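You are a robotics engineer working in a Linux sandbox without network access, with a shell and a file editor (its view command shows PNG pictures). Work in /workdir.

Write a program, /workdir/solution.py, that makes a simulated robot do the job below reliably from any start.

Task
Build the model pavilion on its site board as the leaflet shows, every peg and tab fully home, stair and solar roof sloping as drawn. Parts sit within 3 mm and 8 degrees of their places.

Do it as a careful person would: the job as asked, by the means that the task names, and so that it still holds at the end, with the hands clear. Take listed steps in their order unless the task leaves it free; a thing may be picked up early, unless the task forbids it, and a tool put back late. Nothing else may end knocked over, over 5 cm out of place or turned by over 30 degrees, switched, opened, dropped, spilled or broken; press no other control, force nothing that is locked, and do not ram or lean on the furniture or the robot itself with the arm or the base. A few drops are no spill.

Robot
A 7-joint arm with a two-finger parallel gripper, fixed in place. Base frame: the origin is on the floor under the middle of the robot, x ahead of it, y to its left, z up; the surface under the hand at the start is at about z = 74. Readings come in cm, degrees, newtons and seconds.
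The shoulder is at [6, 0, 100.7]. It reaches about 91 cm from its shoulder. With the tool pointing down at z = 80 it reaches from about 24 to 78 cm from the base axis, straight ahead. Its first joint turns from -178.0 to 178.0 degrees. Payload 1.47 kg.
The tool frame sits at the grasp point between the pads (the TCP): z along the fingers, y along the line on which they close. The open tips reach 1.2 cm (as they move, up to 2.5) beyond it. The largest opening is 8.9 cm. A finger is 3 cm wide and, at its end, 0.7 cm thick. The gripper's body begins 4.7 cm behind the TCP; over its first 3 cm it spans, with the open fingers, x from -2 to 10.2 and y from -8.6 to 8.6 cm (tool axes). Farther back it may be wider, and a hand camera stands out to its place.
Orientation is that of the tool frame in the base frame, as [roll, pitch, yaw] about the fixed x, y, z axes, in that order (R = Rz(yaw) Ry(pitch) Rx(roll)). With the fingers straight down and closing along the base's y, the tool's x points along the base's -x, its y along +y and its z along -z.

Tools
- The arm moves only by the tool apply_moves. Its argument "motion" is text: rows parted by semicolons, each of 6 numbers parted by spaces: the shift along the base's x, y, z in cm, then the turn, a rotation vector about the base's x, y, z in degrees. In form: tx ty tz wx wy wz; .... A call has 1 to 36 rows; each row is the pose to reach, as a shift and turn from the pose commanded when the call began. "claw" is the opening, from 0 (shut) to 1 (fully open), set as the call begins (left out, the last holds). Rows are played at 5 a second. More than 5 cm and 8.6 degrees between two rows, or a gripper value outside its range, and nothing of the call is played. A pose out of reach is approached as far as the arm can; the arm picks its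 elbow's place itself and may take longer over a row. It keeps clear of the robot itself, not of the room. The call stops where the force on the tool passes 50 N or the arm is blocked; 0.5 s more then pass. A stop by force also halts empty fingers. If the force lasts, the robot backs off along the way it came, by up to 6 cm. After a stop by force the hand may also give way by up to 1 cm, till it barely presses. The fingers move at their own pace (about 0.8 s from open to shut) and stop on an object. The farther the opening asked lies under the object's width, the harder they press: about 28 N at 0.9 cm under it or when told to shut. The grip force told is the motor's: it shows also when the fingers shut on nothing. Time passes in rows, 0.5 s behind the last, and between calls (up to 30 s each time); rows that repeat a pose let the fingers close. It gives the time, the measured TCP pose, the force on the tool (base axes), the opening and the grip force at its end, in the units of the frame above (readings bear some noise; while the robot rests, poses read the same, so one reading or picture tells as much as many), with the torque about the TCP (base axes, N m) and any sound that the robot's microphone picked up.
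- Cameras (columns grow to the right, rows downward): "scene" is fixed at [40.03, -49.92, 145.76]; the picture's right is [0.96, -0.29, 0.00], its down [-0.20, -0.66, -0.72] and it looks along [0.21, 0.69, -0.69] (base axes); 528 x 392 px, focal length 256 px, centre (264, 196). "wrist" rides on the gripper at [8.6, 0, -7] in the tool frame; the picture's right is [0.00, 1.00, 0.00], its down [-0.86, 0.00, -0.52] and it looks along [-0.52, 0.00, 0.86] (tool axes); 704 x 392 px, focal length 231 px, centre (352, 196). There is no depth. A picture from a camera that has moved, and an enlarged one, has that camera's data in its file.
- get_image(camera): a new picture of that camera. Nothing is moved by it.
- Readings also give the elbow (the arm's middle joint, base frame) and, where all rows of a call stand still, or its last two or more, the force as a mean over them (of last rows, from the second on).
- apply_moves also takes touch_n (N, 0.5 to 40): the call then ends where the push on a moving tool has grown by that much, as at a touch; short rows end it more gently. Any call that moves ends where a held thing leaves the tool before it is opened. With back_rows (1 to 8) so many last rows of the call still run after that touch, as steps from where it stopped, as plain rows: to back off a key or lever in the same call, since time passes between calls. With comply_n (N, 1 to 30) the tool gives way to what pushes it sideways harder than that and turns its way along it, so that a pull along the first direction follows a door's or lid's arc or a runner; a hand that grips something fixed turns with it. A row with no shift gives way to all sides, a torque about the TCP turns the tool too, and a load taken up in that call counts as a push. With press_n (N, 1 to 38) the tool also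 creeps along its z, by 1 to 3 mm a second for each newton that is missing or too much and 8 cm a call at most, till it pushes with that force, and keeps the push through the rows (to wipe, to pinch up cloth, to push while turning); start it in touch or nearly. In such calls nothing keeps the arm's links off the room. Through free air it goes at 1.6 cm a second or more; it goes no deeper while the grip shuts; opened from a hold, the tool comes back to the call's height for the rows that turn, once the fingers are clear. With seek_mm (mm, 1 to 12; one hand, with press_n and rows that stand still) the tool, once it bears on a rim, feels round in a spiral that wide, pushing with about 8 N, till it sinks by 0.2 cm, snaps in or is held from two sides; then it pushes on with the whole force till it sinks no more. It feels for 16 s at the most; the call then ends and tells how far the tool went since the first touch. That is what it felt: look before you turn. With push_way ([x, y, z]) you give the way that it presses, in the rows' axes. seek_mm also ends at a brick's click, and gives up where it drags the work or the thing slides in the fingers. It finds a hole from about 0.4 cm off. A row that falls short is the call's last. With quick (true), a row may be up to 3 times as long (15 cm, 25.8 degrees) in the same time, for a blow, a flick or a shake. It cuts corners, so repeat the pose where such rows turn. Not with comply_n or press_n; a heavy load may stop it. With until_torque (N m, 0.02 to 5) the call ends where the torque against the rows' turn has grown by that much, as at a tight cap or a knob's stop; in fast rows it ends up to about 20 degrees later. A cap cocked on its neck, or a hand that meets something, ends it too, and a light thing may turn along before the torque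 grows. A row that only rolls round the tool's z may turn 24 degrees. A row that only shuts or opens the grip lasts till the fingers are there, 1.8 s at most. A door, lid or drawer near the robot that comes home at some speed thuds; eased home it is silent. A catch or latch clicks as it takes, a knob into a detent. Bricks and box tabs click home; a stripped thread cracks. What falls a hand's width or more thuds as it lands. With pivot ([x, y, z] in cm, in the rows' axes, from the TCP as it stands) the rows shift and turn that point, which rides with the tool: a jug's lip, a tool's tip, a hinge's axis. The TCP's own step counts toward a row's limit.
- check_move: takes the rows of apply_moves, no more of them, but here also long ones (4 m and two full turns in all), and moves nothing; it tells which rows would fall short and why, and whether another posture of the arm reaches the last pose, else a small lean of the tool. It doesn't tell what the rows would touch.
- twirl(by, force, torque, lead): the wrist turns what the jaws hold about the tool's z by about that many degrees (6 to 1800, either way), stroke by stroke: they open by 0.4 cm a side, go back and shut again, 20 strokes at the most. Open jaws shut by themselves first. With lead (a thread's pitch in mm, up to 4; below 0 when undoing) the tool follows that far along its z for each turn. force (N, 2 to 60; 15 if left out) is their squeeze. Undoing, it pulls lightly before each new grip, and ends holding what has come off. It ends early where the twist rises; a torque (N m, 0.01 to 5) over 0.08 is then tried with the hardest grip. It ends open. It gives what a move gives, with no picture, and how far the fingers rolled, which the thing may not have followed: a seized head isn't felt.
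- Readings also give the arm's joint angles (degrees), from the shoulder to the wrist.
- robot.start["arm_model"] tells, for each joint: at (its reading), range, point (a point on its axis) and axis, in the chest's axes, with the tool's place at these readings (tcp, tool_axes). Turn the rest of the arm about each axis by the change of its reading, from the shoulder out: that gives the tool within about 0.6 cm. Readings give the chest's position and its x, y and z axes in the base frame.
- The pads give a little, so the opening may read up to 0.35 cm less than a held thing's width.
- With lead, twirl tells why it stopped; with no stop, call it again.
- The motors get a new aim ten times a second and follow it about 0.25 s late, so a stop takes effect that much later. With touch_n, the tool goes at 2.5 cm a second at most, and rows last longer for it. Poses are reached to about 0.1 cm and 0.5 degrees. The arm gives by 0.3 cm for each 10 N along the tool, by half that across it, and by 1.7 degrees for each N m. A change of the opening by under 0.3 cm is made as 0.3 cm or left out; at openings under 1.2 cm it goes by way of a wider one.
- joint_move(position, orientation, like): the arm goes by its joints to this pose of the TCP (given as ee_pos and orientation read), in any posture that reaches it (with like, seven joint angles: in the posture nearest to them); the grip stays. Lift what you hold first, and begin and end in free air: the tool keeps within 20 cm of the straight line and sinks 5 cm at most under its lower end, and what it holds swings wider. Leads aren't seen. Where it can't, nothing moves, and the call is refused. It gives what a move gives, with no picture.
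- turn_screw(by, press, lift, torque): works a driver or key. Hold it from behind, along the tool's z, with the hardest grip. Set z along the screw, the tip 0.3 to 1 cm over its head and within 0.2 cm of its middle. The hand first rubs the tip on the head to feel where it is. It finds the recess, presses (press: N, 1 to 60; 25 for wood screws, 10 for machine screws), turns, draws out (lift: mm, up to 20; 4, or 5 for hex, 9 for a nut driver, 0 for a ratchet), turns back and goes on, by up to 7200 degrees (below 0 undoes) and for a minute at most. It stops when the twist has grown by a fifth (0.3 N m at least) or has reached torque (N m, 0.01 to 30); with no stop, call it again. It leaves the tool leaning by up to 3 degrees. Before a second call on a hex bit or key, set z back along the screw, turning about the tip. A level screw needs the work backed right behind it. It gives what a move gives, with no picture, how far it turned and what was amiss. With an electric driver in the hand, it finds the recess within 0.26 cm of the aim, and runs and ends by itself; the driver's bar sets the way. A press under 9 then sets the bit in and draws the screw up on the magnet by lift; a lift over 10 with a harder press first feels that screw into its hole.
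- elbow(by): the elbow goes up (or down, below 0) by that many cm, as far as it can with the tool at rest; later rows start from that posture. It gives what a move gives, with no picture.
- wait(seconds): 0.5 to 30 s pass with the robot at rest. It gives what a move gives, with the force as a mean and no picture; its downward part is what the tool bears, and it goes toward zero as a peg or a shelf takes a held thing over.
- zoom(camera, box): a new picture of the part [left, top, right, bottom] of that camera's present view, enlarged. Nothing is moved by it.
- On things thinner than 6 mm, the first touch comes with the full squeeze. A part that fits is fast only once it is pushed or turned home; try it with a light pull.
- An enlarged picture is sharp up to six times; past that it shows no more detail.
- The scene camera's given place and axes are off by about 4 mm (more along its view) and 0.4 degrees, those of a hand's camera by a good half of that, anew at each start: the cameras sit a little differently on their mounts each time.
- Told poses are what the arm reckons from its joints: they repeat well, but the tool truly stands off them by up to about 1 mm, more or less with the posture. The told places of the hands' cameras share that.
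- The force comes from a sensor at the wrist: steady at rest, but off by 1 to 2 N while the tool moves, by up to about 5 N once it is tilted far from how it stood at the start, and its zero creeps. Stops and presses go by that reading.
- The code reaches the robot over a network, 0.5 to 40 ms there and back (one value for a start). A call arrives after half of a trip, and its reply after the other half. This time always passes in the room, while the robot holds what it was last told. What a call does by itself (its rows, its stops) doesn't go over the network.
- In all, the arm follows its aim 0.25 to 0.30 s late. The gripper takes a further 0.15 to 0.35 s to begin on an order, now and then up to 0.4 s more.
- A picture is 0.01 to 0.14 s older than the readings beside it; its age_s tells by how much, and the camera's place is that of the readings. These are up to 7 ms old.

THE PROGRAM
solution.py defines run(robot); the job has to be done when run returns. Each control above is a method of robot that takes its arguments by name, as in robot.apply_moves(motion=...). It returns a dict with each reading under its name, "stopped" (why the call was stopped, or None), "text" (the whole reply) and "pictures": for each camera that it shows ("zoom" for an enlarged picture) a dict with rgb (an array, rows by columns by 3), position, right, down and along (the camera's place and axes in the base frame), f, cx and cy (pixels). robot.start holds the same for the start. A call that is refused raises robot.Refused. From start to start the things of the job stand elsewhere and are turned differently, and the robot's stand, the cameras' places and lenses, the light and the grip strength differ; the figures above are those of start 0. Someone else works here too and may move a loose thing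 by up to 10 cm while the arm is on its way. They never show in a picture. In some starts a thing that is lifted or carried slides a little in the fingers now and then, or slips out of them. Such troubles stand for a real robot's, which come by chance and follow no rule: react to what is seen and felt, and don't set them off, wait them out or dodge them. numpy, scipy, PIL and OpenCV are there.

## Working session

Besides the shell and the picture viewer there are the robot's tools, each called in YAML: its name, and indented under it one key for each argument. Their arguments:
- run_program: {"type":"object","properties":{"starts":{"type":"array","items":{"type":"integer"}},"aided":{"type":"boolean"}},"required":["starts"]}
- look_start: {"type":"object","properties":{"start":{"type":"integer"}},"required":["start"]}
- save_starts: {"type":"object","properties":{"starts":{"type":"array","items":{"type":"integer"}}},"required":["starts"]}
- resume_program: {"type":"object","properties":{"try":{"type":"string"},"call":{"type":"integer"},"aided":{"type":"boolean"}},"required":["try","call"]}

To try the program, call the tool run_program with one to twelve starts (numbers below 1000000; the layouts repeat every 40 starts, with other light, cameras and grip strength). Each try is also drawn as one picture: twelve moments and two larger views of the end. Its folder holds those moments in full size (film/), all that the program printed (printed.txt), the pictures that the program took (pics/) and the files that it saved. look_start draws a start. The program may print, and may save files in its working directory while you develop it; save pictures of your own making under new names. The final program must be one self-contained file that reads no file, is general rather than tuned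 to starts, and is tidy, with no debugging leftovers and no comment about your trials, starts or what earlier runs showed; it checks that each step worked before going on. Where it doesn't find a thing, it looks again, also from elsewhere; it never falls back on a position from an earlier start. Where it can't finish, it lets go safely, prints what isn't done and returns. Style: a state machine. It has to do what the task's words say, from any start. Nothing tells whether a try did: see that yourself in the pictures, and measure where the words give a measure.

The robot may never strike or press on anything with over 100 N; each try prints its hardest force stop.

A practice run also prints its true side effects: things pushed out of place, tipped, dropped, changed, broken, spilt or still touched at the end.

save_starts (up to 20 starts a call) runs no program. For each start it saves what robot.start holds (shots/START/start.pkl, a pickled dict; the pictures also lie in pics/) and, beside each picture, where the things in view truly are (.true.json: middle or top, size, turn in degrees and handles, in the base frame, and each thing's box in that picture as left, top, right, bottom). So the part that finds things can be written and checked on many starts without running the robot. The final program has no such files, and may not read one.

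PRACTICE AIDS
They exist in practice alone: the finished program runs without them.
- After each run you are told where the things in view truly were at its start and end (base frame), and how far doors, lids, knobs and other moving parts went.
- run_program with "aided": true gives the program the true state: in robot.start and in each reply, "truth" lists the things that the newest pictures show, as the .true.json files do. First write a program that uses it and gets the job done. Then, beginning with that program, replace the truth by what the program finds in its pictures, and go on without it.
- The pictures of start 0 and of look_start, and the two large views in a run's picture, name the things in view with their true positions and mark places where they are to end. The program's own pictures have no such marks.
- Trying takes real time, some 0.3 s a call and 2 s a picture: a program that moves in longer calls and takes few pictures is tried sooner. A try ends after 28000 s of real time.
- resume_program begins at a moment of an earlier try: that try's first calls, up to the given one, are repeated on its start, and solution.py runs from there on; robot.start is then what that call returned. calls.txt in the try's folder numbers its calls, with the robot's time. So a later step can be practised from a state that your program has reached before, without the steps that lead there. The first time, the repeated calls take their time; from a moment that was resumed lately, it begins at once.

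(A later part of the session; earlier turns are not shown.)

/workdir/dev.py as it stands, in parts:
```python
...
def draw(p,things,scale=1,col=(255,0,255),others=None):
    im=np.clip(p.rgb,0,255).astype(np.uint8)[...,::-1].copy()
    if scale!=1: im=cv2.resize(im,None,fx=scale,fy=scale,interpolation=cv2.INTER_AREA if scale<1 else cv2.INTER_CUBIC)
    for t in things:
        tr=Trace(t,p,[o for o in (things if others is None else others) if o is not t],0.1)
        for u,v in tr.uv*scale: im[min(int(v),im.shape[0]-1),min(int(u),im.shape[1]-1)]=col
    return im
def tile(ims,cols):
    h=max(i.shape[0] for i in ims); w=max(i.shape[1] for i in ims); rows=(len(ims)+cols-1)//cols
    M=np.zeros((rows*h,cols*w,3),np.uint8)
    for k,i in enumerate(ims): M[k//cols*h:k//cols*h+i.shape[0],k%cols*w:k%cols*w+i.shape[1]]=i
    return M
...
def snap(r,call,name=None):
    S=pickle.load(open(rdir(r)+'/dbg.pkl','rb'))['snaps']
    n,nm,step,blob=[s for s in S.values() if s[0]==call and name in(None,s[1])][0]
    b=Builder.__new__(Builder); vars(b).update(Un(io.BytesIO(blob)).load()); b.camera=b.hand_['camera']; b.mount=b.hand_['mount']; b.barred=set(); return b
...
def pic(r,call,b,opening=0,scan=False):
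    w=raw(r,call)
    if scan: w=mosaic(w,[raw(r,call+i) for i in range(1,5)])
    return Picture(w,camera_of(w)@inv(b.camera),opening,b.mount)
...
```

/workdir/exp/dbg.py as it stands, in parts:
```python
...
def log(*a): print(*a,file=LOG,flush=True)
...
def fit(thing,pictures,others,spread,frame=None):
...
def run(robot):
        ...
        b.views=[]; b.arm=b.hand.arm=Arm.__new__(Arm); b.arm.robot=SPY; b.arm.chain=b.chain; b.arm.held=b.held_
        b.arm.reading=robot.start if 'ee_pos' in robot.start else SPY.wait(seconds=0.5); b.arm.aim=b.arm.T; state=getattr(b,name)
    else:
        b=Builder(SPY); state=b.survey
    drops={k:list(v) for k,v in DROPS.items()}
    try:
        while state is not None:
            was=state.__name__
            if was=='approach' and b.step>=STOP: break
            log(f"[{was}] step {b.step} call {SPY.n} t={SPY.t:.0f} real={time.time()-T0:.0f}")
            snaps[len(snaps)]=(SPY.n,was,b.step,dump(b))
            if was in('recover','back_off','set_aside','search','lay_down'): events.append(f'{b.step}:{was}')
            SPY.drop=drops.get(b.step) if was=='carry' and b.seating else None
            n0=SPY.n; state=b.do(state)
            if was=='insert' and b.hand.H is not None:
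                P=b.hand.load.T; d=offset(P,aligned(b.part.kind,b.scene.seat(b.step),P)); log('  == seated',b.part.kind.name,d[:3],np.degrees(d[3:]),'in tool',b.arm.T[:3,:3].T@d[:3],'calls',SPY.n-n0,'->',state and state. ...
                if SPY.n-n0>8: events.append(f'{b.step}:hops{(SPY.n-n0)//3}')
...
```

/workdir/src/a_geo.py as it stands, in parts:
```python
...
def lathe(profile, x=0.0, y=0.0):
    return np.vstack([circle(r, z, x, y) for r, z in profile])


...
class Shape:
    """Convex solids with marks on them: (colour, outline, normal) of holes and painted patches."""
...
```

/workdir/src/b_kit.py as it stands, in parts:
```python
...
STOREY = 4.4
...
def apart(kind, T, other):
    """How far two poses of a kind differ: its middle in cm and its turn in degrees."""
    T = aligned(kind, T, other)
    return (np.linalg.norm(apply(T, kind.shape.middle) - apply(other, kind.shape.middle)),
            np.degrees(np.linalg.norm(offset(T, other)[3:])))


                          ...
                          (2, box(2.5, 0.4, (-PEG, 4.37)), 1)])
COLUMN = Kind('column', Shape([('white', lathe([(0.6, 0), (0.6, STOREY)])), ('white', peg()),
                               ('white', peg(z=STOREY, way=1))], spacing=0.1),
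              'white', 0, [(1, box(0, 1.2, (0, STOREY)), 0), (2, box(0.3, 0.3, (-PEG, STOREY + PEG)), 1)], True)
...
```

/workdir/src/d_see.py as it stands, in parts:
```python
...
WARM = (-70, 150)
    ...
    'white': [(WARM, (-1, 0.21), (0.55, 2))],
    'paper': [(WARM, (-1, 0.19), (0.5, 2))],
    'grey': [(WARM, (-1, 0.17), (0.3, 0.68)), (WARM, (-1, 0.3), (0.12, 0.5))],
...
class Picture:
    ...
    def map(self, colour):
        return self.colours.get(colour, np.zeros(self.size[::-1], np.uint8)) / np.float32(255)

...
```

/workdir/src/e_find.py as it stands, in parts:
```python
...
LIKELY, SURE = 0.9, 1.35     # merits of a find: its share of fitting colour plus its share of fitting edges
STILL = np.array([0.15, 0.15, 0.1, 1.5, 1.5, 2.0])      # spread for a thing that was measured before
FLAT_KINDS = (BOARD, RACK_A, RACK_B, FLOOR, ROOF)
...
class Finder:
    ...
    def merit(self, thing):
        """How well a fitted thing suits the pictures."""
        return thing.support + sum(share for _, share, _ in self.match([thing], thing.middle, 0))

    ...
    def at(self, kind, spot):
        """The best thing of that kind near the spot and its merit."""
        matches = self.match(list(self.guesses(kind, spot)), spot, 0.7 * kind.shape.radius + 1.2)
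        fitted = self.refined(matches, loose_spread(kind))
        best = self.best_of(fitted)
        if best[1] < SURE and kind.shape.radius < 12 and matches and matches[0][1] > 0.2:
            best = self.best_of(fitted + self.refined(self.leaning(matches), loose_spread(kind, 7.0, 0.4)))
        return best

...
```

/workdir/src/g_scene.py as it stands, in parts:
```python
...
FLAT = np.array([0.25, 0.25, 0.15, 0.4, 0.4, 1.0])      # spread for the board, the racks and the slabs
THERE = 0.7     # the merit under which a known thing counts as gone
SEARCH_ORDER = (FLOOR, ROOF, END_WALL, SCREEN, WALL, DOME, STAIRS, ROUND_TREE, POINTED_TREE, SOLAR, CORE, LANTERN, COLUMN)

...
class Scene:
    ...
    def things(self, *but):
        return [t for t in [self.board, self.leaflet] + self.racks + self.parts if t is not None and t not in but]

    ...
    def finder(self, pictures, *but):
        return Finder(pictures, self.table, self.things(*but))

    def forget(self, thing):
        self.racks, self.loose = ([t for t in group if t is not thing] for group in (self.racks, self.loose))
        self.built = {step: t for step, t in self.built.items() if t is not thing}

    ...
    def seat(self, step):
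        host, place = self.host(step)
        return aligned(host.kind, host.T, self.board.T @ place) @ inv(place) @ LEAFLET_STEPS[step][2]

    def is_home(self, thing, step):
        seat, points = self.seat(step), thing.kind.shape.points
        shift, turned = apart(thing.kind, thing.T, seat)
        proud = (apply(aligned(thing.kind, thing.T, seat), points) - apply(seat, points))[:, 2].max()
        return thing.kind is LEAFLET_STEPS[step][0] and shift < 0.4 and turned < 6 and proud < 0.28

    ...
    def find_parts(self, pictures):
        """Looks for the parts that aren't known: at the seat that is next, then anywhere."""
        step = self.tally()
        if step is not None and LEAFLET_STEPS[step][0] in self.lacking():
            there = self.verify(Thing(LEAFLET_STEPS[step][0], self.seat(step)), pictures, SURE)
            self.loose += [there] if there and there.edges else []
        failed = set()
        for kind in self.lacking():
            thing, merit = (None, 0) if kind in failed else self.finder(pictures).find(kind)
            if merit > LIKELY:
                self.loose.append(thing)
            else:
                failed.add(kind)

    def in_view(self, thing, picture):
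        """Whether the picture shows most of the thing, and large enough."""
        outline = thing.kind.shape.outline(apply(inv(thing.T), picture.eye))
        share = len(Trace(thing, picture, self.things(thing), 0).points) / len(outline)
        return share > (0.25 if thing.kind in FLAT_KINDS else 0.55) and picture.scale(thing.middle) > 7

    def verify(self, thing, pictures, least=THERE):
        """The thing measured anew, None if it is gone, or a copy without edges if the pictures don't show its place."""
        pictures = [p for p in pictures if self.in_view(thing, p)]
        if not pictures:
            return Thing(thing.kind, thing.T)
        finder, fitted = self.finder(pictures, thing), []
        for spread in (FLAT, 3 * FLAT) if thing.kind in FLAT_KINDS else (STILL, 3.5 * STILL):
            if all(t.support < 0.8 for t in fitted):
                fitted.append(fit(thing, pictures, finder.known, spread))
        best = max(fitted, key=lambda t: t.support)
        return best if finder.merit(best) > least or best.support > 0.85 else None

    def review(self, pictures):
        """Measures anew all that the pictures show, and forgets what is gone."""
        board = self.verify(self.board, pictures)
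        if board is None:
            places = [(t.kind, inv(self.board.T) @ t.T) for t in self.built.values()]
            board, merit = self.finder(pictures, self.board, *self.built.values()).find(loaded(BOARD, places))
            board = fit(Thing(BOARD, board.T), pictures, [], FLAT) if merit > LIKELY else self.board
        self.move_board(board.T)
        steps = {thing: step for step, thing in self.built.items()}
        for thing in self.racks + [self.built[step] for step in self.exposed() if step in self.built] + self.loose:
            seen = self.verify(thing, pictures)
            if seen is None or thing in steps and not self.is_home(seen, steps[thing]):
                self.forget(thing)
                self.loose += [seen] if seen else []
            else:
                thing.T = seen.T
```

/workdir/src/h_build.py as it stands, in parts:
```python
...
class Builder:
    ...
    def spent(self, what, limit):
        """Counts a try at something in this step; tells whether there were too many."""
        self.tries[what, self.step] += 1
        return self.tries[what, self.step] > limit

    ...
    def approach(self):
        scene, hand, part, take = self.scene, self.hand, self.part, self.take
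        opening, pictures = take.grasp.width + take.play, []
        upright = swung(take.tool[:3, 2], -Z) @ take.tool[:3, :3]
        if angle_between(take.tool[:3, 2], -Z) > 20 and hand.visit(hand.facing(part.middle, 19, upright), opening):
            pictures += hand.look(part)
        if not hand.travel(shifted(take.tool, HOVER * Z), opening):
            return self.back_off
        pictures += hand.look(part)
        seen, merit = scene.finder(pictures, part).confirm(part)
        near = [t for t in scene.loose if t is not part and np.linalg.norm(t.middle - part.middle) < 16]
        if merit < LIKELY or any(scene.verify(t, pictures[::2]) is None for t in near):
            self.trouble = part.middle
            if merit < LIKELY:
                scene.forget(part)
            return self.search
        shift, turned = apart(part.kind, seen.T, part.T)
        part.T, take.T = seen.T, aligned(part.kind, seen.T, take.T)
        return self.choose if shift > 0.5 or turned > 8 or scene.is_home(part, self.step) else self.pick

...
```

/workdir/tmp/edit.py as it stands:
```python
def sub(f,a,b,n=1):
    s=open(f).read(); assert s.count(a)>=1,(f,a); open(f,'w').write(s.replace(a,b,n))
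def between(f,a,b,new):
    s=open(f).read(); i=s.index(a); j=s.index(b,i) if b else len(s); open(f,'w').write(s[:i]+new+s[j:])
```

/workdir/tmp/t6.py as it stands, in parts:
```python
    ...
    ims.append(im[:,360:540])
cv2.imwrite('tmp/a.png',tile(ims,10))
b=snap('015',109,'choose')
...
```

```bash
cd /workdir && cat > tmp/t8.py <<'E'
exec(open('dev.py').read())
ims=[]
for r,c0,c in (('019_start1',103,106),('019_start4',103,106)):
    b=snap(r,c0,'approach'); p=pic(r,c,b,5.7); sc=b.scene
    cols=[t for t in sc.loose if t.kind is COLUMN]
    for t in cols:
        f=sc.finder([p],t); ft=fit(t,[p],f.known,STILL); print(sc.in_view(t,p),ft.support,ft.edges,f.merit(ft)-ft.support,apart(COLUMN,ft.T,t.T))
    ims.append(draw(p,cols,1,others=sc.things())); ims.append(np.repeat((p.map('white')*255).astype(np.uint8)[...,None],3,2))
cv2.imwrite('tmp/a.png',tile(ims,2))
E
python3 tmp/t8.py
```

```text
True 0.870856816736079 152.82360671626853 -0.39243701100349426 (np.float64(0.06331457880708538), np.float64(0.8056224257304115))
True 0.8445537374928324 85.85150133821179 -0.5782033801078796 (np.float64(0.0666498326225348), np.float64(0.44839449343257387))
True 0.8135651425405721 161.117286712137 -0.5683371424674988 (np.float64(0.03866536409446864), np.float64(0.3584923354119367))
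True 0.8470572460848734 169.1696546037138 -0.27363669872283936 (np.float64(0.056736746248833056), np.float64(0.5147510959417572))
True 0.7631824587411523 153.11392239791246 -0.20844405889511108 (np.float64(0.037582034874515294), np.float64(0.6666678281199286))
True 0.8382572153133918 93.28433976898727 -0.2927214503288269 (np.float64(0.05348135926704766), np.float64(0.2914370593753659))
True 0.7219774729127653 161.49509411746175 -0.3842161297798157 (np.float64(0.07770439412438193), np.float64(1.0940668714357262))
True 0.7820168583399899 169.32618325602488 -0.12489171326160431 (np.float64(0.043472568924972296), np.float64(0.4590668848678336))
```

View /workdir/tmp/a.png

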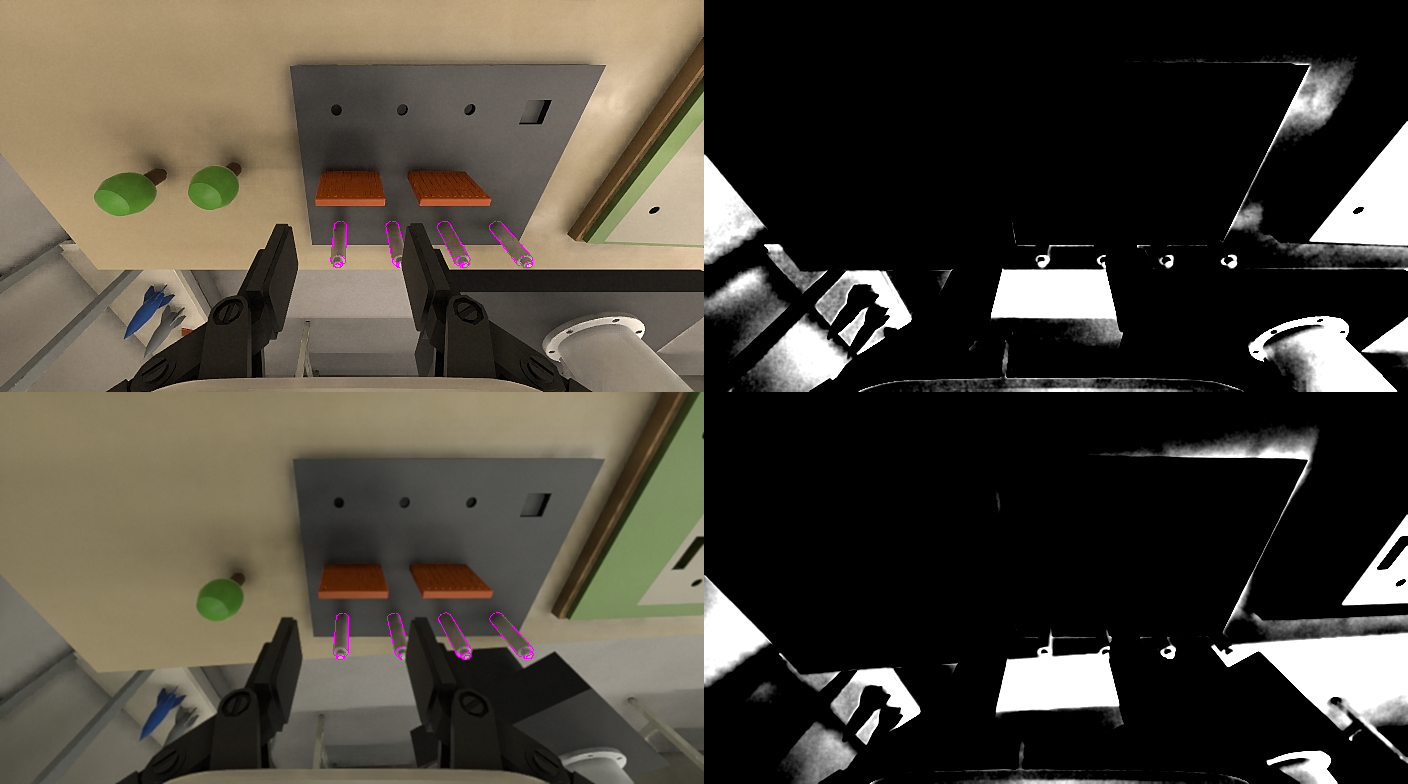

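```bash
cd /workdir && python3 - <<'E'
exec(open('/workdir/tmp/edit.py').read())
f='src/g_scene.py'
between(f,"        finder, fitted = self.finder(pictures, thing), []","    def review",'''        finder, spread = self.finder(pictures, thing), FLAT if thing.kind in FLAT_KINDS else STILL
        near = fit(thing, pictures, finder.known, spread)
        if near.support < 0.75:
            far = fit(thing, pictures, finder.known, 3.5 * spread)
            if far.support > near.support + 0.1 and (far.support > 0.8 or finder.merit(far) > LIKELY):
                return far
        return near if near.support > 0.62 or finder.merit(near) > LIKELY else None

''')
sub(f,"def verify(self, thing, pictures, least=THERE):","def verify(self, thing, pictures):")
sub(f,"THERE = 0.7     # the merit under which a known thing counts as gone\n","")
sub(f,"""self.seat(step)), pictures, SURE)
            self.loose += [there] if there and there.edges else []""","""self.seat(step)), pictures)
            self.loose += [there] if there and there.support > 0.75 else []""")
sub(f,"""            if seen is None or thing in steps and not self.is_home(seen, steps[thing]):
                self.forget(thing)
                self.loose += [seen] if seen else []
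            else:
                thing.T = seen.T""","""            if seen is None or thing in steps and not self.is_home(seen, steps[thing]):
                self.forget(thing)
                self.loose += [seen] if seen else []
            elif thing not in steps and (thing.support < seen.support or apart(thing.kind, thing.T, seen.T)[0] > 0.4):
                thing.T, thing.support = seen.T, seen.support""")
sub('src/e_find.py',"if best[1] < SURE and kind.shape.radius < 12 and matches and matches[0][1] > 0.2:",
 "doubtful = best[1] < LIKELY or best[0].support < 0.8\n        if doubtful and kind.shape.radius < 12 and matches and matches[0][1] > 0.2:")
sub('src/d_see.py',"""    'paper':""","""    'pale': [(WARM, (-1, 0.24), (0.3, 2))],
    'paper':""")
sub('src/b_kit.py',"Shape([('white', lathe([(0.6, 0), (0.6, STOREY)]))","Shape([('pale', lathe([(0.6, 0), (0.6, STOREY)]))")
f='src/h_build.py'
sub(f,"""        if merit < LIKELY or any(scene.verify(t, pictures[::2]) is None for t in near):
            self.trouble = part.middle
            if merit < LIKELY:
                scene.forget(part)
            return self.search
""","""        if merit < LIKELY and seen.support < 0.8:
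            scene.forget(part)
        moved = any(scene.verify(t, pictures[::2]) is None for t in near) and not self.spent('neighbours', 2)
        if moved or part not in scene.loose:
            self.trouble = part.middle
            return self.search
""")
E
./mk.sh 20; rm -rf runs/00[2-6]* runs/01[0-7]*
```

```text
(no output)
```

run_program:
  starts: [1,2,4,5]

```text
start 1: the program ran to its end; ended at 762 s after 543 calls; force stops 0; side effects: none; picture: runs/020_start1/film.png
truly, at the start (base frame, cm): model site board middle [38.5, 2.3, 74.9], turned -3.0 degrees; grey lift core middle [57.6, -8.0, 76.5], turned -46.0 degrees; white column middle [27.5, 36.0, 77.2], turned -90.0 degrees; white column middle [27.5, 31.0, 77.2], turned -90.0 degrees; white column middle [27.5, 26.0, 77.2], turned -90.0 degrees; white column middle [27.5, 21.0, 77.2], turned -90.0 degrees; orange wall middle [33.0, 35.0, 76.9], turned -90.0 degrees; yellow end wall middle [33.3, -21.5, 77.2], turned -91.0 degrees; teal window screen middle [27.5, -25.0, 76.9], turned -91.0 degrees; round tree middle [32.8, 51.6, 76.8], turned -72.0 degrees; orange wall middle [33.0, 27.8, 76.9], turned -90.0 degrees; yellow end wall middle [33.2, -26.0, 77.2], turned -91.0 degrees; teal window screen middle [23.5, -24.9, 76.9], turned -91.0 degrees; round tree middle [33.3, 44.9, 76.8], turned -82.0 degrees; pointed tree middle [48.7, 20.4, 77.5], turned -106.0 degrees; red stair middle [45.7, -38.8, 76.8], turned -160.0 degrees
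truly, at the end (base frame, cm): model site board middle [38.5, 2.3, 74.9], turned -3.0 degrees; white column middle [29.9, 8.2, 78.0], turned -137.0 degrees; orange wall middle [38.0, 7.8, 77.7], turned -3.0 degrees; yellow end wall middle [29.7, 4.2, 83.0], turned -3.0 degrees; teal window screen middle [36.3, 7.9, 82.7], turned -3.0 degrees; round tree middle [29.6, -4.3, 78.0], turned 146.0 degrees; yellow end wall middle [42.5, 3.6, 83.0], turned -3.0 degrees; round tree middle [40.6, -4.9, 78.0], turned -132.0 degrees; pointed tree middle [49.2, -3.8, 78.7], turned -136.0 degrees; red stair middle [45.0, 4.6, 78.0], turned -4.0 degrees; solar roof middle [39.6, 3.7, 86.4], turned -3.0 degrees; gold lantern middle [34.1, 4.1, 90.1], turned -79.0 degrees; white upper floor middle [36.1, 3.9, 82.7], turned -3.0 degrees; grey roof middle [36.2, 3.9, 86.1], turned -3.0 degrees; blue dome middle [34.1, 4.1, 87.8], turned -177.0 degrees; model parts holder middle [33.0, 28.5, 74.5], turned -90.0 degrees
built 20 real 963 s 18:recover 18:search

start 2: the program ran to its end; ended at 1216 s after 1005 calls; force stops 0; side effects: none; picture: runs/020_start2/film.png
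truly, at the start (base frame, cm): model site board middle [51.0, 31.0, 74.9], turned -52.0 degrees; grey lift core middle [61.0, 15.0, 76.5], turned 18.0 degrees; white column middle [13.9, 43.8, 77.2], turned -45.0 degrees; white column middle [17.4, 40.2, 77.2], turned -45.0 degrees; white column middle [21.0, 36.7, 77.2], turned -45.0 degrees; white column middle [24.5, 33.2, 77.2], turned -45.0 degrees; orange wall middle [18.5, 47.0, 76.9], turned -45.0 degrees; yellow end wall middle [63.3, 8.4, 77.2], turned -43.0 degrees; teal window screen middle [62.0, 1.9, 76.9], turned -43.0 degrees; round tree middle [37.4, 53.6, 76.8], turned -169.0 degrees; orange wall middle [23.6, 41.9, 76.9], turned -45.0 degrees; yellow end wall middle [66.6, 5.4, 77.2], turned -43.0 degrees; teal window screen middle [59.3, -1.0, 76.9], turned -43.0 degrees; round tree middle [38.9, 45.2, 76.8], turned -98.0 degrees; pointed tree middle [44.0, 12.8, 77.5], turned 58.0 degrees; red stair middle [49.0, 5.8, 76.8], turned -111.0 degrees
truly, at the end (base frame, cm): model site board middle [51.0, 31.0, 74.9], turned -52.0 degrees; white column middle [50.0, 41.4, 78.0], turned -83.0 degrees; yellow end wall middle [46.4, 38.7, 83.4], turned 128.0 degrees; teal window screen middle [53.9, 36.3, 82.7], turned -53.0 degrees; round tree middle [37.4, 53.6, 76.8], turned -169.0 degrees; yellow end wall middle [32.0, 25.1, 76.8], turned 44.0 degrees; teal window screen middle [47.6, 31.5, 82.7], turned -52.0 degrees; round tree middle [38.9, 45.2, 76.8], turned -98.0 degrees; pointed tree middle [44.0, 12.8, 77.5], turned 58.0 degrees; red stair middle [49.0, 5.8, 76.8], turned -111.0 degrees; solar roof middle [71.8, 17.0, 75.1], turned 74.0 degrees; white upper floor middle [50.7,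 33.9, 82.7], turned -53.0 degrees; grey roof middle [8.2, 63.0, 74.9], turned -2.0 degrees; blue dome middle [82.0, 8.9, 75.5], turned 54.0 degrees; leaflet middle [73.1, 56.9, 87.3], turned -41.0 degrees; model parts holder middle [23.1, 42.4, 74.5], turned -45.0 degrees
Not done, as the yellow end wall would not go home: yellow end wall, yellow end wall, window screen, window screen, roof, dome, solar roof, lantern, stair, pointed tree, round tree, round tree
built 8 real 1598 s 12:hops5 12:set_aside 12:lay_down 12:search 8:set_aside 8:lay_down 8:search 8:set_aside 8:lay_down 8:search 8:set_aside 8:lay_down 8:search 8:set_aside 8:lay_down 8:search 8:set_aside 8:lay_down 8:search 8:set_aside 8:lay_down 8:search 8:set_aside 8:search 8:set_aside 8:search 8:set_aside 8:search 8:set_aside 8:search 8:set_aside 8:search 8:set_aside 8:search 8:set_aside 8:search 8:set_aside 8:search 8:set_aside 8:search

start 4: the program ran to its end; ended at 593 s after 436 calls; force stops 0; side effects: none; picture: runs/020_start4/film.png
truly, at the start (base frame, cm): model site board middle [34.6, 34.4, 74.9], turned 133.0 degrees; grey lift core middle [48.1, 41.2, 76.5], turned -58.0 degrees; white column middle [5.0, 53.9, 77.2], turned -50.0 degrees; white column middle [8.3, 50.1, 77.2], turned -50.0 degrees; white column middle [11.5, 46.3, 77.2], turned -50.0 degrees; white column middle [14.7, 42.5, 77.2], turned -50.0 degrees; orange wall middle [9.9, 56.7, 76.9], turned -50.0 degrees; yellow end wall middle [50.4, 22.3, 77.2], turned -49.0 degrees; teal window screen middle [48.5, 15.9, 76.9], turned -49.0 degrees; round tree middle [47.1, 57.0, 76.8], turned 134.0 degrees; orange wall middle [14.5, 51.2, 76.9], turned -50.0 degrees; yellow end wall middle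 [53.4, 18.9, 77.2], turned -49.0 degrees; teal window screen middle [45.4, 13.3, 76.9], turned -49.0 degrees; round tree middle [2.3, 63.6, 76.8], turned 142.0 degrees; pointed tree middle [37.4, 59.2, 77.5], turned -179.0 degrees; red stair middle [76.5, 32.5, 76.8], turned -165.0 degrees
truly, at the end (base frame, cm): model site board middle [34.6, 34.4, 74.9], turned 133.0 degrees; grey lift core middle [35.2, 31.5, 77.7], turned -47.0 degrees; white column middle [36.6, 24.1, 78.0], turned -92.0 degrees; white column middle [27.9, 33.5, 78.0], turned -33.0 degrees; white column middle [33.1, 38.0, 76.4], turned -125.0 degrees; white column middle [42.5, 29.5, 78.0], turned -28.0 degrees; orange wall middle [31.1, 30.2, 77.7], turned -47.0 degrees; yellow end wall middle [50.4, 22.3, 77.2], turned -49.0 degrees; teal window screen middle [48.5, 15.9, 76.9], turned -49.0 degrees; round tree middle [47.1, 57.0, 76.8], turned 134.0 degrees; orange wall middle [39.4, 32.9, 77.7], turned -47.0 degrees; yellow end wall middle [53.4, 18.9, 77.2], turned -49.0 degrees; teal window screen middle [45.4, 13.3, 76.9], turned -49.0 degrees; round tree middle [2.3, 63.6, 76.8], turned 142.0 degrees; pointed tree middle [37.4, 59.2, 77.5], turned -179.0 degrees; red stair middle [76.5, 32.5, 76.8], turned -165.0 degrees
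Not done, as there is no way to take the column: column, upper floor, yellow end wall, yellow end wall, window screen, window screen, roof, dome, solar roof, lantern, stair, pointed tree, round tree, round tree
built 6 real 1276 s 3:search 5:recover 5:search 5:recover 5:search 5:search 6:search 6:search 6:search

start 5: the program ran to its end; ended at 968 s after 688 calls; force stops 0; side effects: none; picture: runs/020_start5/film.png
truly, at the start (base frame, cm): model site board middle [52.9, 36.1, 74.9], turned -48.0 degrees; grey lift core middle [31.2, 36.0, 76.5], turned -103.0 degrees; white column middle [12.8, 52.6, 77.2], turned -43.0 degrees; white column middle [16.5, 49.2, 77.2], turned -43.0 degrees; white column middle [20.2, 45.8, 77.2], turned -43.0 degrees; white column middle [23.8, 42.4, 77.2], turned -43.0 degrees; orange wall middle [17.3, 56.0, 76.9], turned -43.0 degrees; yellow end wall middle [61.5, 18.4, 77.2], turned -45.0 degrees; teal window screen middle [60.0, 11.9, 76.9], turned -45.0 degrees; round tree middle [17.1, 62.5, 76.8], turned 32.0 degrees; orange wall middle [22.6, 51.1, 76.9], turned -43.0 degrees; yellow end wall middle [64.7, 15.2, 77.2], turned -45.0 degrees; teal window screen middle [57.1, 9.0, 76.9], turned -45.0 degrees; round tree middle [55.8, 55.0, 76.8], turned -49.0 degrees; pointed tree middle [41.2, 52.2, 77.5], turned 79.0 degrees; red stair middle [60.0, -0.9, 76.8], turned -156.0 degrees
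truly, at the end (base frame, cm): model site board middle [52.9, 36.1, 74.9], turned -48.0 degrees; yellow end wall middle [48.2, 43.8, 83.0], turned 132.0 degrees; round tree middle [49.4, 29.6, 78.0], turned 15.0 degrees; yellow end wall middle [56.7, 34.3, 83.0], turned -48.0 degrees; round tree middle [42.0, 37.8, 78.0], turned -20.0 degrees; solar roof middle [54.8, 36.4, 86.4], turned -48.0 degrees; gold lantern middle [51.1, 40.5, 90.1], turned -66.0 degrees; white upper floor middle [52.4, 39.0, 82.7], turned 132.0 degrees; grey roof middle [52.4, 39.1, 86.1], turned -48.0 degrees; blue dome middle [51.1, 40.5, 87.8], turned 126.0 degrees; leaflet middle [79.3, 57.5, 87.3], turned -48.0 degrees; model parts holder middle [22.1, 51.5, 74.5], turned -43.0 degrees; model parts holder middle [64.7, 10.2, 74.5], turned -45.0 degrees
built 20 real 1276 s 5:recover 5:search 6:recover 6:search 9:hops5 12:set_aside 12:lay_down 12:search 16:hops3 18:hops5 18:search
```

```bash
cd /workdir && cat > lg.sh <<'E'
#!/bin/bash
# lg.sh run from-call to-call [width]: the log between two calls, without the calls
awk -v a=${2:-0} -v b=${3:-99999} '/^   #/{n=substr($1,2)+0} /^\[/{n=$5+0} n>=a&&n<=b' runs/$1*/log.txt | grep -v '^   #' | grep -v '^\[\(approach\|pick\|carry\|align\|release\|check\|insert\)' | sed 's/  */ /g; s/\[ /[/g; s/ \]/]/g' | cut -c1-${4:-150}
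E
cat > cl.sh <<'E'
#!/bin/bash
# cl.sh run from-call to-call: the calls
awk -v a=$2 -v b=$3 '/^   #/{n=substr($1,2)+0; if(n>=a&&n<=b)print}' runs/$1*/log.txt | sed 's/  */ /g; s/apply_moves//; s/the force on the tool changed.*/touch/; s/stopped in //' | cut -c1-230
E
chmod +x cl.sh; grep -n '^\[choose\] step \(7\|8\|9\|11\|12\) ' runs/020_start2/log.txt | head -8; ./lg.sh 020_start2 240 520 | grep -v 'track. #[0-9]* site board.*sup=0.[89]'
```

```text
271:[choose] step 7 call 238 t=311 real=445
302:[choose] step 8 call 258 t=342 real=489
333:[choose] step 9 call 278 t=376 real=531
393:[choose] step 11 call 316 t=439 real=622
466:[choose] step 12 call 386 t=526 real=766
510:[choose] step 8 call 432 t=585 real=834
552:[choose] step 8 call 477 t=639 real=899
594:[choose] step 8 call 521 t=693 real=960
 fit[confirm] #242 yellow end wall: d=[-0.08 0.08 0.03] r=[0.17 -0.04 -0.05] sup=0.98 n=602 at [63.29 8.43 75.] tilt 0.0
 fit[measure_load] #252 yellow end wall: d=[0.02 -0.04 0.03] r=[-0.08 0.33 0.06] sup=0.98 n=538 at [46.72 38.95 86.47] tilt 179.5
 fit[track] #252 upper floor: d=[0.03 -0.03 0.02] r=[0.05 0.05 -0.14] sup=0.92 n=492 at [50.69 33.86 80.19] tilt 0.1
 == seated yellow end wall [0.04 0.06 -0.] [-0.04 -0.1 0.02] in tool [0.02 0.07 0.] calls 2 -> release
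 fit[track] #258 upper floor: d=[0.03 0.03 -0.] r=[0.05 -0.03 0.09] sup=0.96 n=686 at [50.7 33.9 80.18] tilt 0.1
 fit[check] #258 yellow end wall: d=[0.04 0.01 -0.02] r=[0.08 0.07 -0.04] sup=0.94 n=610 at [46.84 38.98 80.77] tilt 0.1
[choose] step 8 call 258 t=342 real=489
 grasp yellow end wall G [-0. 0. 0.34] z [0. 0. 1.] w 5.6 costs 0.60 0.34 0.24 play 1.3 1.3 lean 0>0 seat
 fit[confirm] #263 yellow end wall: d=[-0.08 0.05 0.01] r=[0.24 -0.02 -0.04] sup=0.97 n=602 at [66.57 5.32 74.99] tilt 0.1
 fit[measure_load] #272 yellow end wall: d=[0.02 0.05 -0.02] r=[0.01 0.11 0.04] sup=0.98 n=537 at [54.55 28.82 86.54] tilt 179.8
 fit[track] #272 upper floor: d=[0.01 -0. -0.01] r=[-0.08 0.05 0.13] sup=0.88 n=514 at [50.67 33.88 80.21] tilt 0.0
 == seated yellow end wall [0.07 0.02 -0.01] [0.25 0.17 -0.12] in tool [0.02 -0.07 0.01] calls 2 -> release
 fit[track] #278 upper floor: d=[-0. 0.02 -0.02] r=[-0.05 -0.13 -0.04] sup=0.94 n=668 at [50.69 33.88 80.22] tilt 0.1
 fit[check] #278 yellow end wall: d=[-0.04 0. -0.03] r=[-0.06 -0.03 -0.18] sup=0.97 n=609 at [54.55 28.81 80.78] tilt 0.0
[choose] step 9 call 278 t=376 real=531
 grasp window screen G [0. 0. 4.29] z [0. 0. -1.] w 0.6 costs 0.51 0.07 0.98 play 1.3 0.6 lean 0>0 seat
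 fit[confirm] #282 window screen: d=[-0.03 -0.01 -0.02] r=[0.18 0.07 0.03] sup=1.00 n=348 at [61.92 1.84 74.97] tilt 0.1
 fit[measure_load] #291 window screen: d=[0.05 0.07 -0.07] r=[0.07 -0.12 -0.22] sup=0.99 n=271 at [53.79 36.25 82.17] tilt 0.3
 fit[track] #291 upper floor: d=[0.01 -0.01 0.02] r=[0.06 0.13 0.01] sup=0.94 n=607 at [50.69 33.85 80.27] tilt 0.1
 == seated window screen [0.1 0.07 -0.02] [0.3 -0.15 0.12] in tool [0.01 -0.13 0.02] calls 2 -> release
 fit[track] #297 upper floor: d=[0. -0.01 -0.01] r=[0.07 -0.05 -0.01] sup=0.87 n=691 at [50.71 33.89 80.22] tilt 0.0
 fit[check] #297 window screen: d=[0.01 -0.03 0.01] r=[-0.09 0.05 -0.52] sup=1.00 n=304 at [53.89 36.3 80.82] tilt 0.1
[choose] step 10 call 297 t=408 real=577
 grasp window screen G [0. 0. 4.89] z [0. 0. -1.] w 0.6 costs 0.51 0.06 0.93 play 1.3 0.9 lean 0>0 seat
 fit[confirm] #301 window screen: d=[0.02 -0.05 -0.] r=[0.4 -0.12 0.04] sup=1.00 n=302 at [59.23 -1.11 74.99] tilt 0.3
 fit[measure_load] #310 window screen: d=[0. 0.01 -0.02] r=[0.08 -0.12 0.08] sup=0.99 n=213 at [47.46 31.47 82.18] tilt 0.2
 fit[track] #310 upper floor: d=[0.01 0.01 0.01] r=[-0.17 0.13 0.01] sup=0.89 n=524 at [50.73 33.88 80.24] tilt 0.1
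 == seated window screen [0.05 0.04 -0.04] [0.22 -0.07 -0.07] in tool [0. -0.06 0.04] calls 2 -> release
 fit[track] #316 upper floor: d=[0. 0.02 -0.02] r=[-0.13 -0.07 0.04] sup=0.86 n=612 at [50.72 33.87 80.21] tilt 0.0
 fit[check] #316 window screen: d=[0.04 -0.01 -0.01] r=[-0.2 -0.05 0.01] sup=1.00 n=349 at [47.58 31.42 80.8] tilt 0.2
[choose] step 11 call 316 t=439 real=622
 grasp roof G [-2. -0.57 3.32] z [0. 0.26 -0.97] w 4.6 costs 2.45 0.40 0.25 play 1.3 1.3 lean 15>15 seat
 fit[confirm] #320 roof: d=[0.01 -0.02 -0.02] r=[-0.05 0.09 0.01] sup=0.92 n=698 at [78.58 23.63 74.] tilt 0.1
 fit[measure_load] #329 roof: d=[0.01 0. -0.02] r=[-0.02 0.19 -0.16] sup=0.91 n=652 at [50.71 33.89 86.57] tilt 0.1
 fit[track] #329 upper floor: d=[-0.26 -0.25 0.01] r=[-0.03 0.02 0.02] sup=1.00 n=121 at [50.46 33.64 80.23] tilt 0.1
 fit[measure_load] #332 roof: d=[0. -0.01 0.02] r=[0.01 -0.08 0.02] sup=0.93 n=657 at [50.45 33.67 86.5] tilt 0.1
 fit[track] #332 upper floor: d=[-0.25 -0.22 0.01] r=[-0.03 0.02 -0.02] sup=1.00 n=121 at [50.21 33.42 80.22] tilt 0.2
 fit[measure_load] #335 roof: d=[0.02 0.05 -0.03] r=[-0.04 0.02 0.04] sup=0.91 n=649 at [50.18 33.39 86.6] tilt 0.7
 fit[track] #335 upper floor: d=[-0.34 -0.3 0.01] r=[-0.03 0.03 0.13] sup=0.94 n=39 at [49.89 33.11 80.24] tilt 0.2
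 == seated roof [-0.01 -0.02 1.41] [-0.2 0.28 -0.07] in tool [0.34 0.01 -1.37] calls 16 -> align
 fit[measure_load] #354 roof: d=[-0.09 -0.05 0.04] r=[0.29 7.6 -0.04] sup=0.94 n=748 at [49.98 33.25 86.62] tilt 7.1
 fit[track] #354 upper floor: d=[0. 0. 0.] r=[0. 0. 0.] sup=0.00 n=0 at [49.87 33.15 80.26] tilt 0.3
[set_aside] step 12 call 354 t=491 real=726
 fit[measure_load] #358 roof: d=[0.07 -0.02 0.01] r=[-0.05 0.08 0.01] sup=0.94 n=746 at [8.15 62.98 75.36] tilt 0.2
[lay_down] step 12 call 358 t=500 real=736
 fit[check] #364 roof: d=[-0. -0.05 0.01] r=[-0.01 -0.05 -0.12] sup=0.90 n=698 at [8.15 62.95 73.99] tilt 0.1
[search] step 12 call 364 t=507 real=743
 verify[review] #386 upper floor sup 0.86 off [1.15 0.26]
[choose] step 12 call 386 t=526 real=766
 grasp yellow end wall G [0.5 0. 4.06] z [0. 0. -1.] w 5.6 costs 0.77 0.24 0.24 play 1.3 1.3 lean 0>0 seat
 fit[confirm] #391 yellow end wall: d=[0.03 -0.04 -0.01] r=[-0. -0.05 -0.05] sup=0.94 n=608 at [46.88 38.95 80.83] tilt 0.1
 verify[<genexpr>] #391 window screen sup 0.75 off [0.05 0.32]
 fit[measure_load] #400 yellow end wall: d=[0.01 -0.03 0.05] r=[-0.03 0.2 0.05] sup=0.94 n=541 at [45.92 38.24 82.09] tilt 0.2
 fit[track] #400 upper floor: d=[0.23 0.25 -0.08] r=[0.25 0.06 -0.1] sup=0.56 n=458 at [50.09 33.39 80.18] tilt 0.4
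[set_aside] step 8 call 400 t=553 real=792
 fit[measure_load] #404 yellow end wall: d=[-0.04 -0.01 -0.01] r=[0.05 -0.03 -0.12] sup=0.96 n=541 at [26.38 62.72 75.89] tilt 0.1
[lay_down] step 8 call 404 t=560 real=802
 fit[check] #410 yellow end wall: d=[0.05 0.02 0.02] r=[-0.49 0.14 -0.05] sup=0.79 n=610 at [26.41 62.82 74.56] tilt 0.6
[search] step 8 call 410 t=567 real=810
 verify[review] #432 upper floor sup 0.87 off [1.13 0.21]
[choose] step 8 call 432 t=585 real=834
 grasp yellow end wall G [0.5 0. 4.06] z [0. 0. -1.] w 5.6 costs 0.77 0.24 0.24 play 1.3 1.3 lean 0>0 seat
 fit[confirm] #436 yellow end wall: d=[-0.01 0.02 -0.] r=[-0.07 0.03 -0.02] sup=0.97 n=604 at [54.62 28.84 80.81] tilt 0.1
 fit[measure_load] #446 yellow end wall: d=[0.04 -0.04 0.01] r=[0.27 0.21 0.16] sup=0.95 n=540 at [45.91 38.22 82.17] tilt 0.3
 fit[track] #446 upper floor: d=[-0.55 -0.32 0.07] r=[0.02 -0.05 -0.08] sup=0.43 n=493 at [49.28 32.84 80.35] tilt 0.6
[set_aside] step 8 call 446 t=612 real=863
 fit[measure_load] #450 yellow end wall: d=[-0.07 0.04 0.02] r=[-0.02 0.04 -0.22] sup=0.97 n=538 at [31.86 24.96 75.9] tilt 0.3
[lay_down] step 8 call 450 t=618 real=871
 fit[check] #456 yellow end wall: d=[0.02 0.01 0.05] r=[-0.19 -0.18 -0.14] sup=0.93 n=613 at [31.92 25.07 74.55] tilt 0.2
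[search] step 8 call 456 t=624 real=878
 verify[review] #477 upper floor sup 0.91 off [1.09 0.5]
[choose] step 8 call 477 t=639 real=899
 grasp yellow end wall G [-0.5 0. 0.34] z [0. 0. 1.] w 5.6 costs 0.77 0.00 0.24 play 1.3 1.3 lean 1>0 seat
 fit[confirm] #481 yellow end wall: d=[0.01 0.01 -0.01] r=[0.47 -0.12 0.02] sup=0.93 n=662 at [26.42 62.83 74.54] tilt 0.1
 fit[measure_load] #490 yellow end wall: d=[-0.05 -0.01 0.04] r=[-0.15 0.13 0.08] sup=0.94 n=543 at [45.95 38.18 86.49] tilt 179.8
 fit[track] #490 upper floor: d=[-0.33 -0.21 -0.09] r=[0.19 0.16 -0.19] sup=0.48 n=480 at [49.53 32.94 80.16] tilt 0.2
[set_aside] step 8 call 490 t=663 real=923
 fit[measure_load] #494 yellow end wall: d=[-0.03 0.02 -0.03] r=[-0.02 0.04 -0.15] sup=0.97 n=538 at [26.36 62.77 80.34] tilt 179.8
[lay_down] step 8 call 494 t=670 real=931
 fit[check] #500 yellow end wall: d=[-0.03 -0.01 -0.01] r=[-0.13 0.16 -0.06] sup=0.93 n=612 at [26.34 62.83 78.94] tilt 179.9
[search] step 8 call 500 t=677 real=938
 verify[review] #521 rack of walls and columns sup 0.73 off [0.08 0.49]
 verify[review] #521 upper floor sup 0.92 off [1.1 0.68]
```

```bash
cd /workdir && grep 'track\] #\(329\|332\|335\|354\) site' runs/020_start2/log.txt | cut -c1-150; ./lg.sh 020_start4 140 440 | grep -v 'track. #[0-9]* site board.*sup=0.[89]'
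```

```text
  fit[track] #329 site board: d=[-0.    0.01  0.01] r=[-0.13 -0.03  0.03] sup=0.87 n=398 at [50.66 33.84 75.83] tilt 0.1
  fit[track] #332 site board: d=[-0.   -0.01 -0.02] r=[-0.05  0.03  0.02] sup=0.85 n=300 at [50.66 33.84 75.81] tilt 0.1
  fit[track] #335 site board: d=[ 0.02 -0.    0.  ] r=[ 0.09 -0.03 -0.16] sup=0.86 n=341 at [50.68 33.84 75.81] tilt 0.2
  fit[track] #354 site board: d=[-0.03  0.03  0.01] r=[-0.15  0.1   0.09] sup=0.88 n=342 at [50.65 33.86 75.83] tilt 0.0
 == seated orange wall [0.01 0.03 0.04] [-0. 0.05 0.17] in tool [0.03 -0.02 -0.04] calls 2 -> release
 fit[check] #144 orange wall: d=[0.01 0.05 -0.04] r=[0.46 -0.36 0.37] sup=0.97 n=742 at [39.37 33. 75.8] tilt 0.6
[choose] step 2 call 144 t=166 real=275
 grasp column G [0. 0. -0.02] z [-0. 0. 1.] w 1.2 costs 0.61 0.00 0.00 play 1.3 1.3 lean 0>0 seat
 fit[confirm] #148 column: d=[0. 0.01 0.01] r=[0.12 -0.01 -0.05] sup=0.82 n=296 at [5.01 53.97 75.01] tilt 0.0
 verify[<genexpr>] #148 column sup 0.71 off [0.04 0.57]
 verify[<genexpr>] #148 round tree sup 0.68 off [0.07 0.37]
 fit[measure_load] #157 column: d=[-0.03 -0.06 -0.03] r=[-0.06 0.21 -0.01] sup=0.83 n=210 at [36.54 24.14 81.61] tilt 179.7
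 == seated column [-0.07 -0.05 -0.01] [0.06 -0.16 -0.] in tool [-0.09 -0.02 0.01] calls 5 -> release
 fit[check] #166 column: d=[-0. -0.03 0.01] r=[-0.14 -0.1 0.19] sup=0.72 n=302 at [36.57 24.15 75.83] tilt 0.2
[search] step 3 call 166 t=199 real=305
 verify[review] #187 lift core sup 0.72 off [0.05 0.36]
[choose] step 3 call 187 t=214 real=326
 grasp column G [0.5 0. -0.02] z [-0. 0. 1.] w 1.2 costs 0.79 0.00 0.10 play 1.3 1.3 lean 0>0 seat
 fit[confirm] #191 column: d=[0.02 0.02 0.02] r=[-0.09 -0.29 -0.04] sup=0.86 n=299 at [8.24 50.15 75.03] tilt 0.1
 fit[measure_load] #200 column: d=[0.01 -0. 0.] r=[-0.2 0.41 -0.01] sup=0.81 n=200 at [27.87 33.56 81.45] tilt 179.5
 == seated column [0.01 0.04 0.02] [0.37 0.03 -0.] in tool [0.04 0.02 -0.02] calls 2 -> release
 fit[check] #206 column: d=[0. 0.01 0.04] r=[0. -0.33 -0.01] sup=0.83 n=298 at [27.94 33.57 75.85] tilt 0.4
[choose] step 4 call 206 t=245 real=355
 grasp column G [0. 0. -0.02] z [-0. 0. 1.] w 1.2 costs 0.61 0.00 0.33 play 1.3 1.3 lean 0>0 seat
 fit[confirm] #210 column: d=[0.02 0.06 0.01] r=[-0.12 -0.22 -0.05] sup=0.84 n=296 at [11.48 46.37 75.03] tilt 0.1
 !! stop #216 stopped in row 15: the held thing left the tool; the commanded pose is [33.99, 37.6, 85.5]
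[recover] step 5 call 216 t=262 real=371
[search] step 5 call 218 t=265 real=373
 verify[review] #239 lift core sup 0.71 off [0.03 1.]
 !! gone[find_parts] #239 column [42.47 29.57 78.01]
 find column: 0.72 [62.47 6.36 74.73] yaw 19 tilt 94 sup 0.26 3.1s
 verify[review] #282 column sup 0.75 off [0.01 0.5]
 verify[review] #282 column sup 0.73 off [0.01 0.31]
 !! gone[find_parts] #282 column [42.48 29.57 78.01]
 find column: 0.92 [78.91 -13.41 74.38] yaw -115 tilt 90 sup 0.31 8.3s
[choose] step 5 call 282 t=307 real=451
 grasp column G [-0.5 0. -0.02] z [0. 0. 1.] w 1.2 costs 0.79 0.00 0.11 play 1.3 1.3 lean 0>0 seat
 fit[confirm] #286 column: d=[0.01 0.05 -0.] r=[-0.17 -0.32 0.02] sup=0.89 n=300 at [14.69 42.55 75.03] tilt 0.1
 !! stop #292 stopped in row 7: the held thing left the tool; the commanded pose is [23.56, 41.31, 86.55]
[recover] step 5 call 292 t=343 real=475
[search] step 5 call 294 t=347 real=478
 verify[review] #315 lift core sup 0.69 off [0.08 0.37]
 verify[review] #315 column sup 0.71 off [0.03 0.37]
 !! gone[find_parts] #315 column [42.47 29.58 78.]
 find column: 1.65 [21.44 41.25 75.87] yaw 177 tilt 126 sup 0.86 3.0s
[choose] step 5 call 315 t=361 real=501
 grasp column G [-1.72 0. -0.77] z [0.5 0. 0.87] w 1.2 costs 1.54 1.18 1.04 play 1.3 1.3 lean 24>30 seat
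 fit[confirm] #323 column: d=[0. 0.02 -0.] r=[-0.23 -0.19 0.1] sup=0.87 n=639 at [22.62 39.95 77.17] tilt 126.6
 fit[measure_load] #332 column: d=[0.03 -0.01 -0.11] r=[0.47 -1.15 -0.24] sup=0.82 n=227 at [42.61 29.57 81.66] tilt 178.8
 == seated column [0.07 0.01 0.09] [0.03 0.11 -0.] in tool [0.01 -0.03 -0.11] calls 2 -> release
 fit[check] #338 column: d=[0.03 -0.04 0.07] r=[-0.41 0.07 -0.33] sup=0.74 n=305 at [42.48 29.56 75.88] tilt 0.4
[search] step 5 call 338 t=401 real=545
 verify[review] #359 lift core sup 0.73 off [0.02 0.88]
 verify[review] #359 column sup 0.75 off [0.02 0.46]
 verify[review] #359 column sup 0.74 off [0.07 0.19]
[choose] step 5 call 359 t=418 real=568
 grasp column G [-2.32 1.01 2.2] z [0.5 -0.87 0.] w 5.5 costs 4.58 0.97 0.00 play 1.3 1.3 lean 15>0 rest [71.05 -11.36 74.6] [0.5 -0.87 0.]
 fit[confirm] #364 column: d=[-0.04 -0.08 -0.01] r=[-0.12 0.13 -0.44] sup=0.28 n=337 at [80.42 -11.93 74.39] tilt 90.2
[search] step 6 call 364 t=459 real=649
 find column: 0.46 [64.28 28.38 76.25] yaw 35 tilt 57 sup 0.26 1.5s
 verify[review] #421 column sup 0.71 off [0.01 0.49]
 verify[review] #421 column sup 0.73 off [0.01 0.53]
 !! gone[find_parts] #421 column [33.78 38.99 77.97]
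 find column: 0.99 [98.2 7.36 75.14] yaw 24 tilt 76 sup 0.51 6.8s
[choose] step 6 call 421 t=492 real=708
[search] step 6 call 421 t=492 real=827
 !! gone[review] #428 column [98.2 7.36 75.14]
 find column: 1.10 [99.2 7.31 76.35] yaw 73 tilt 42 sup 0.36 4.4s
[choose] step 6 call 428 t=529 real=854
[search] step 6 call 428 t=529 real=1046
 verify[review] #435 column sup 0.29 off [0.11 1.07]
[choose] step 6 call 435 t=561 real=1065
[finish] step 6 call 435 t=561 real=1260
```

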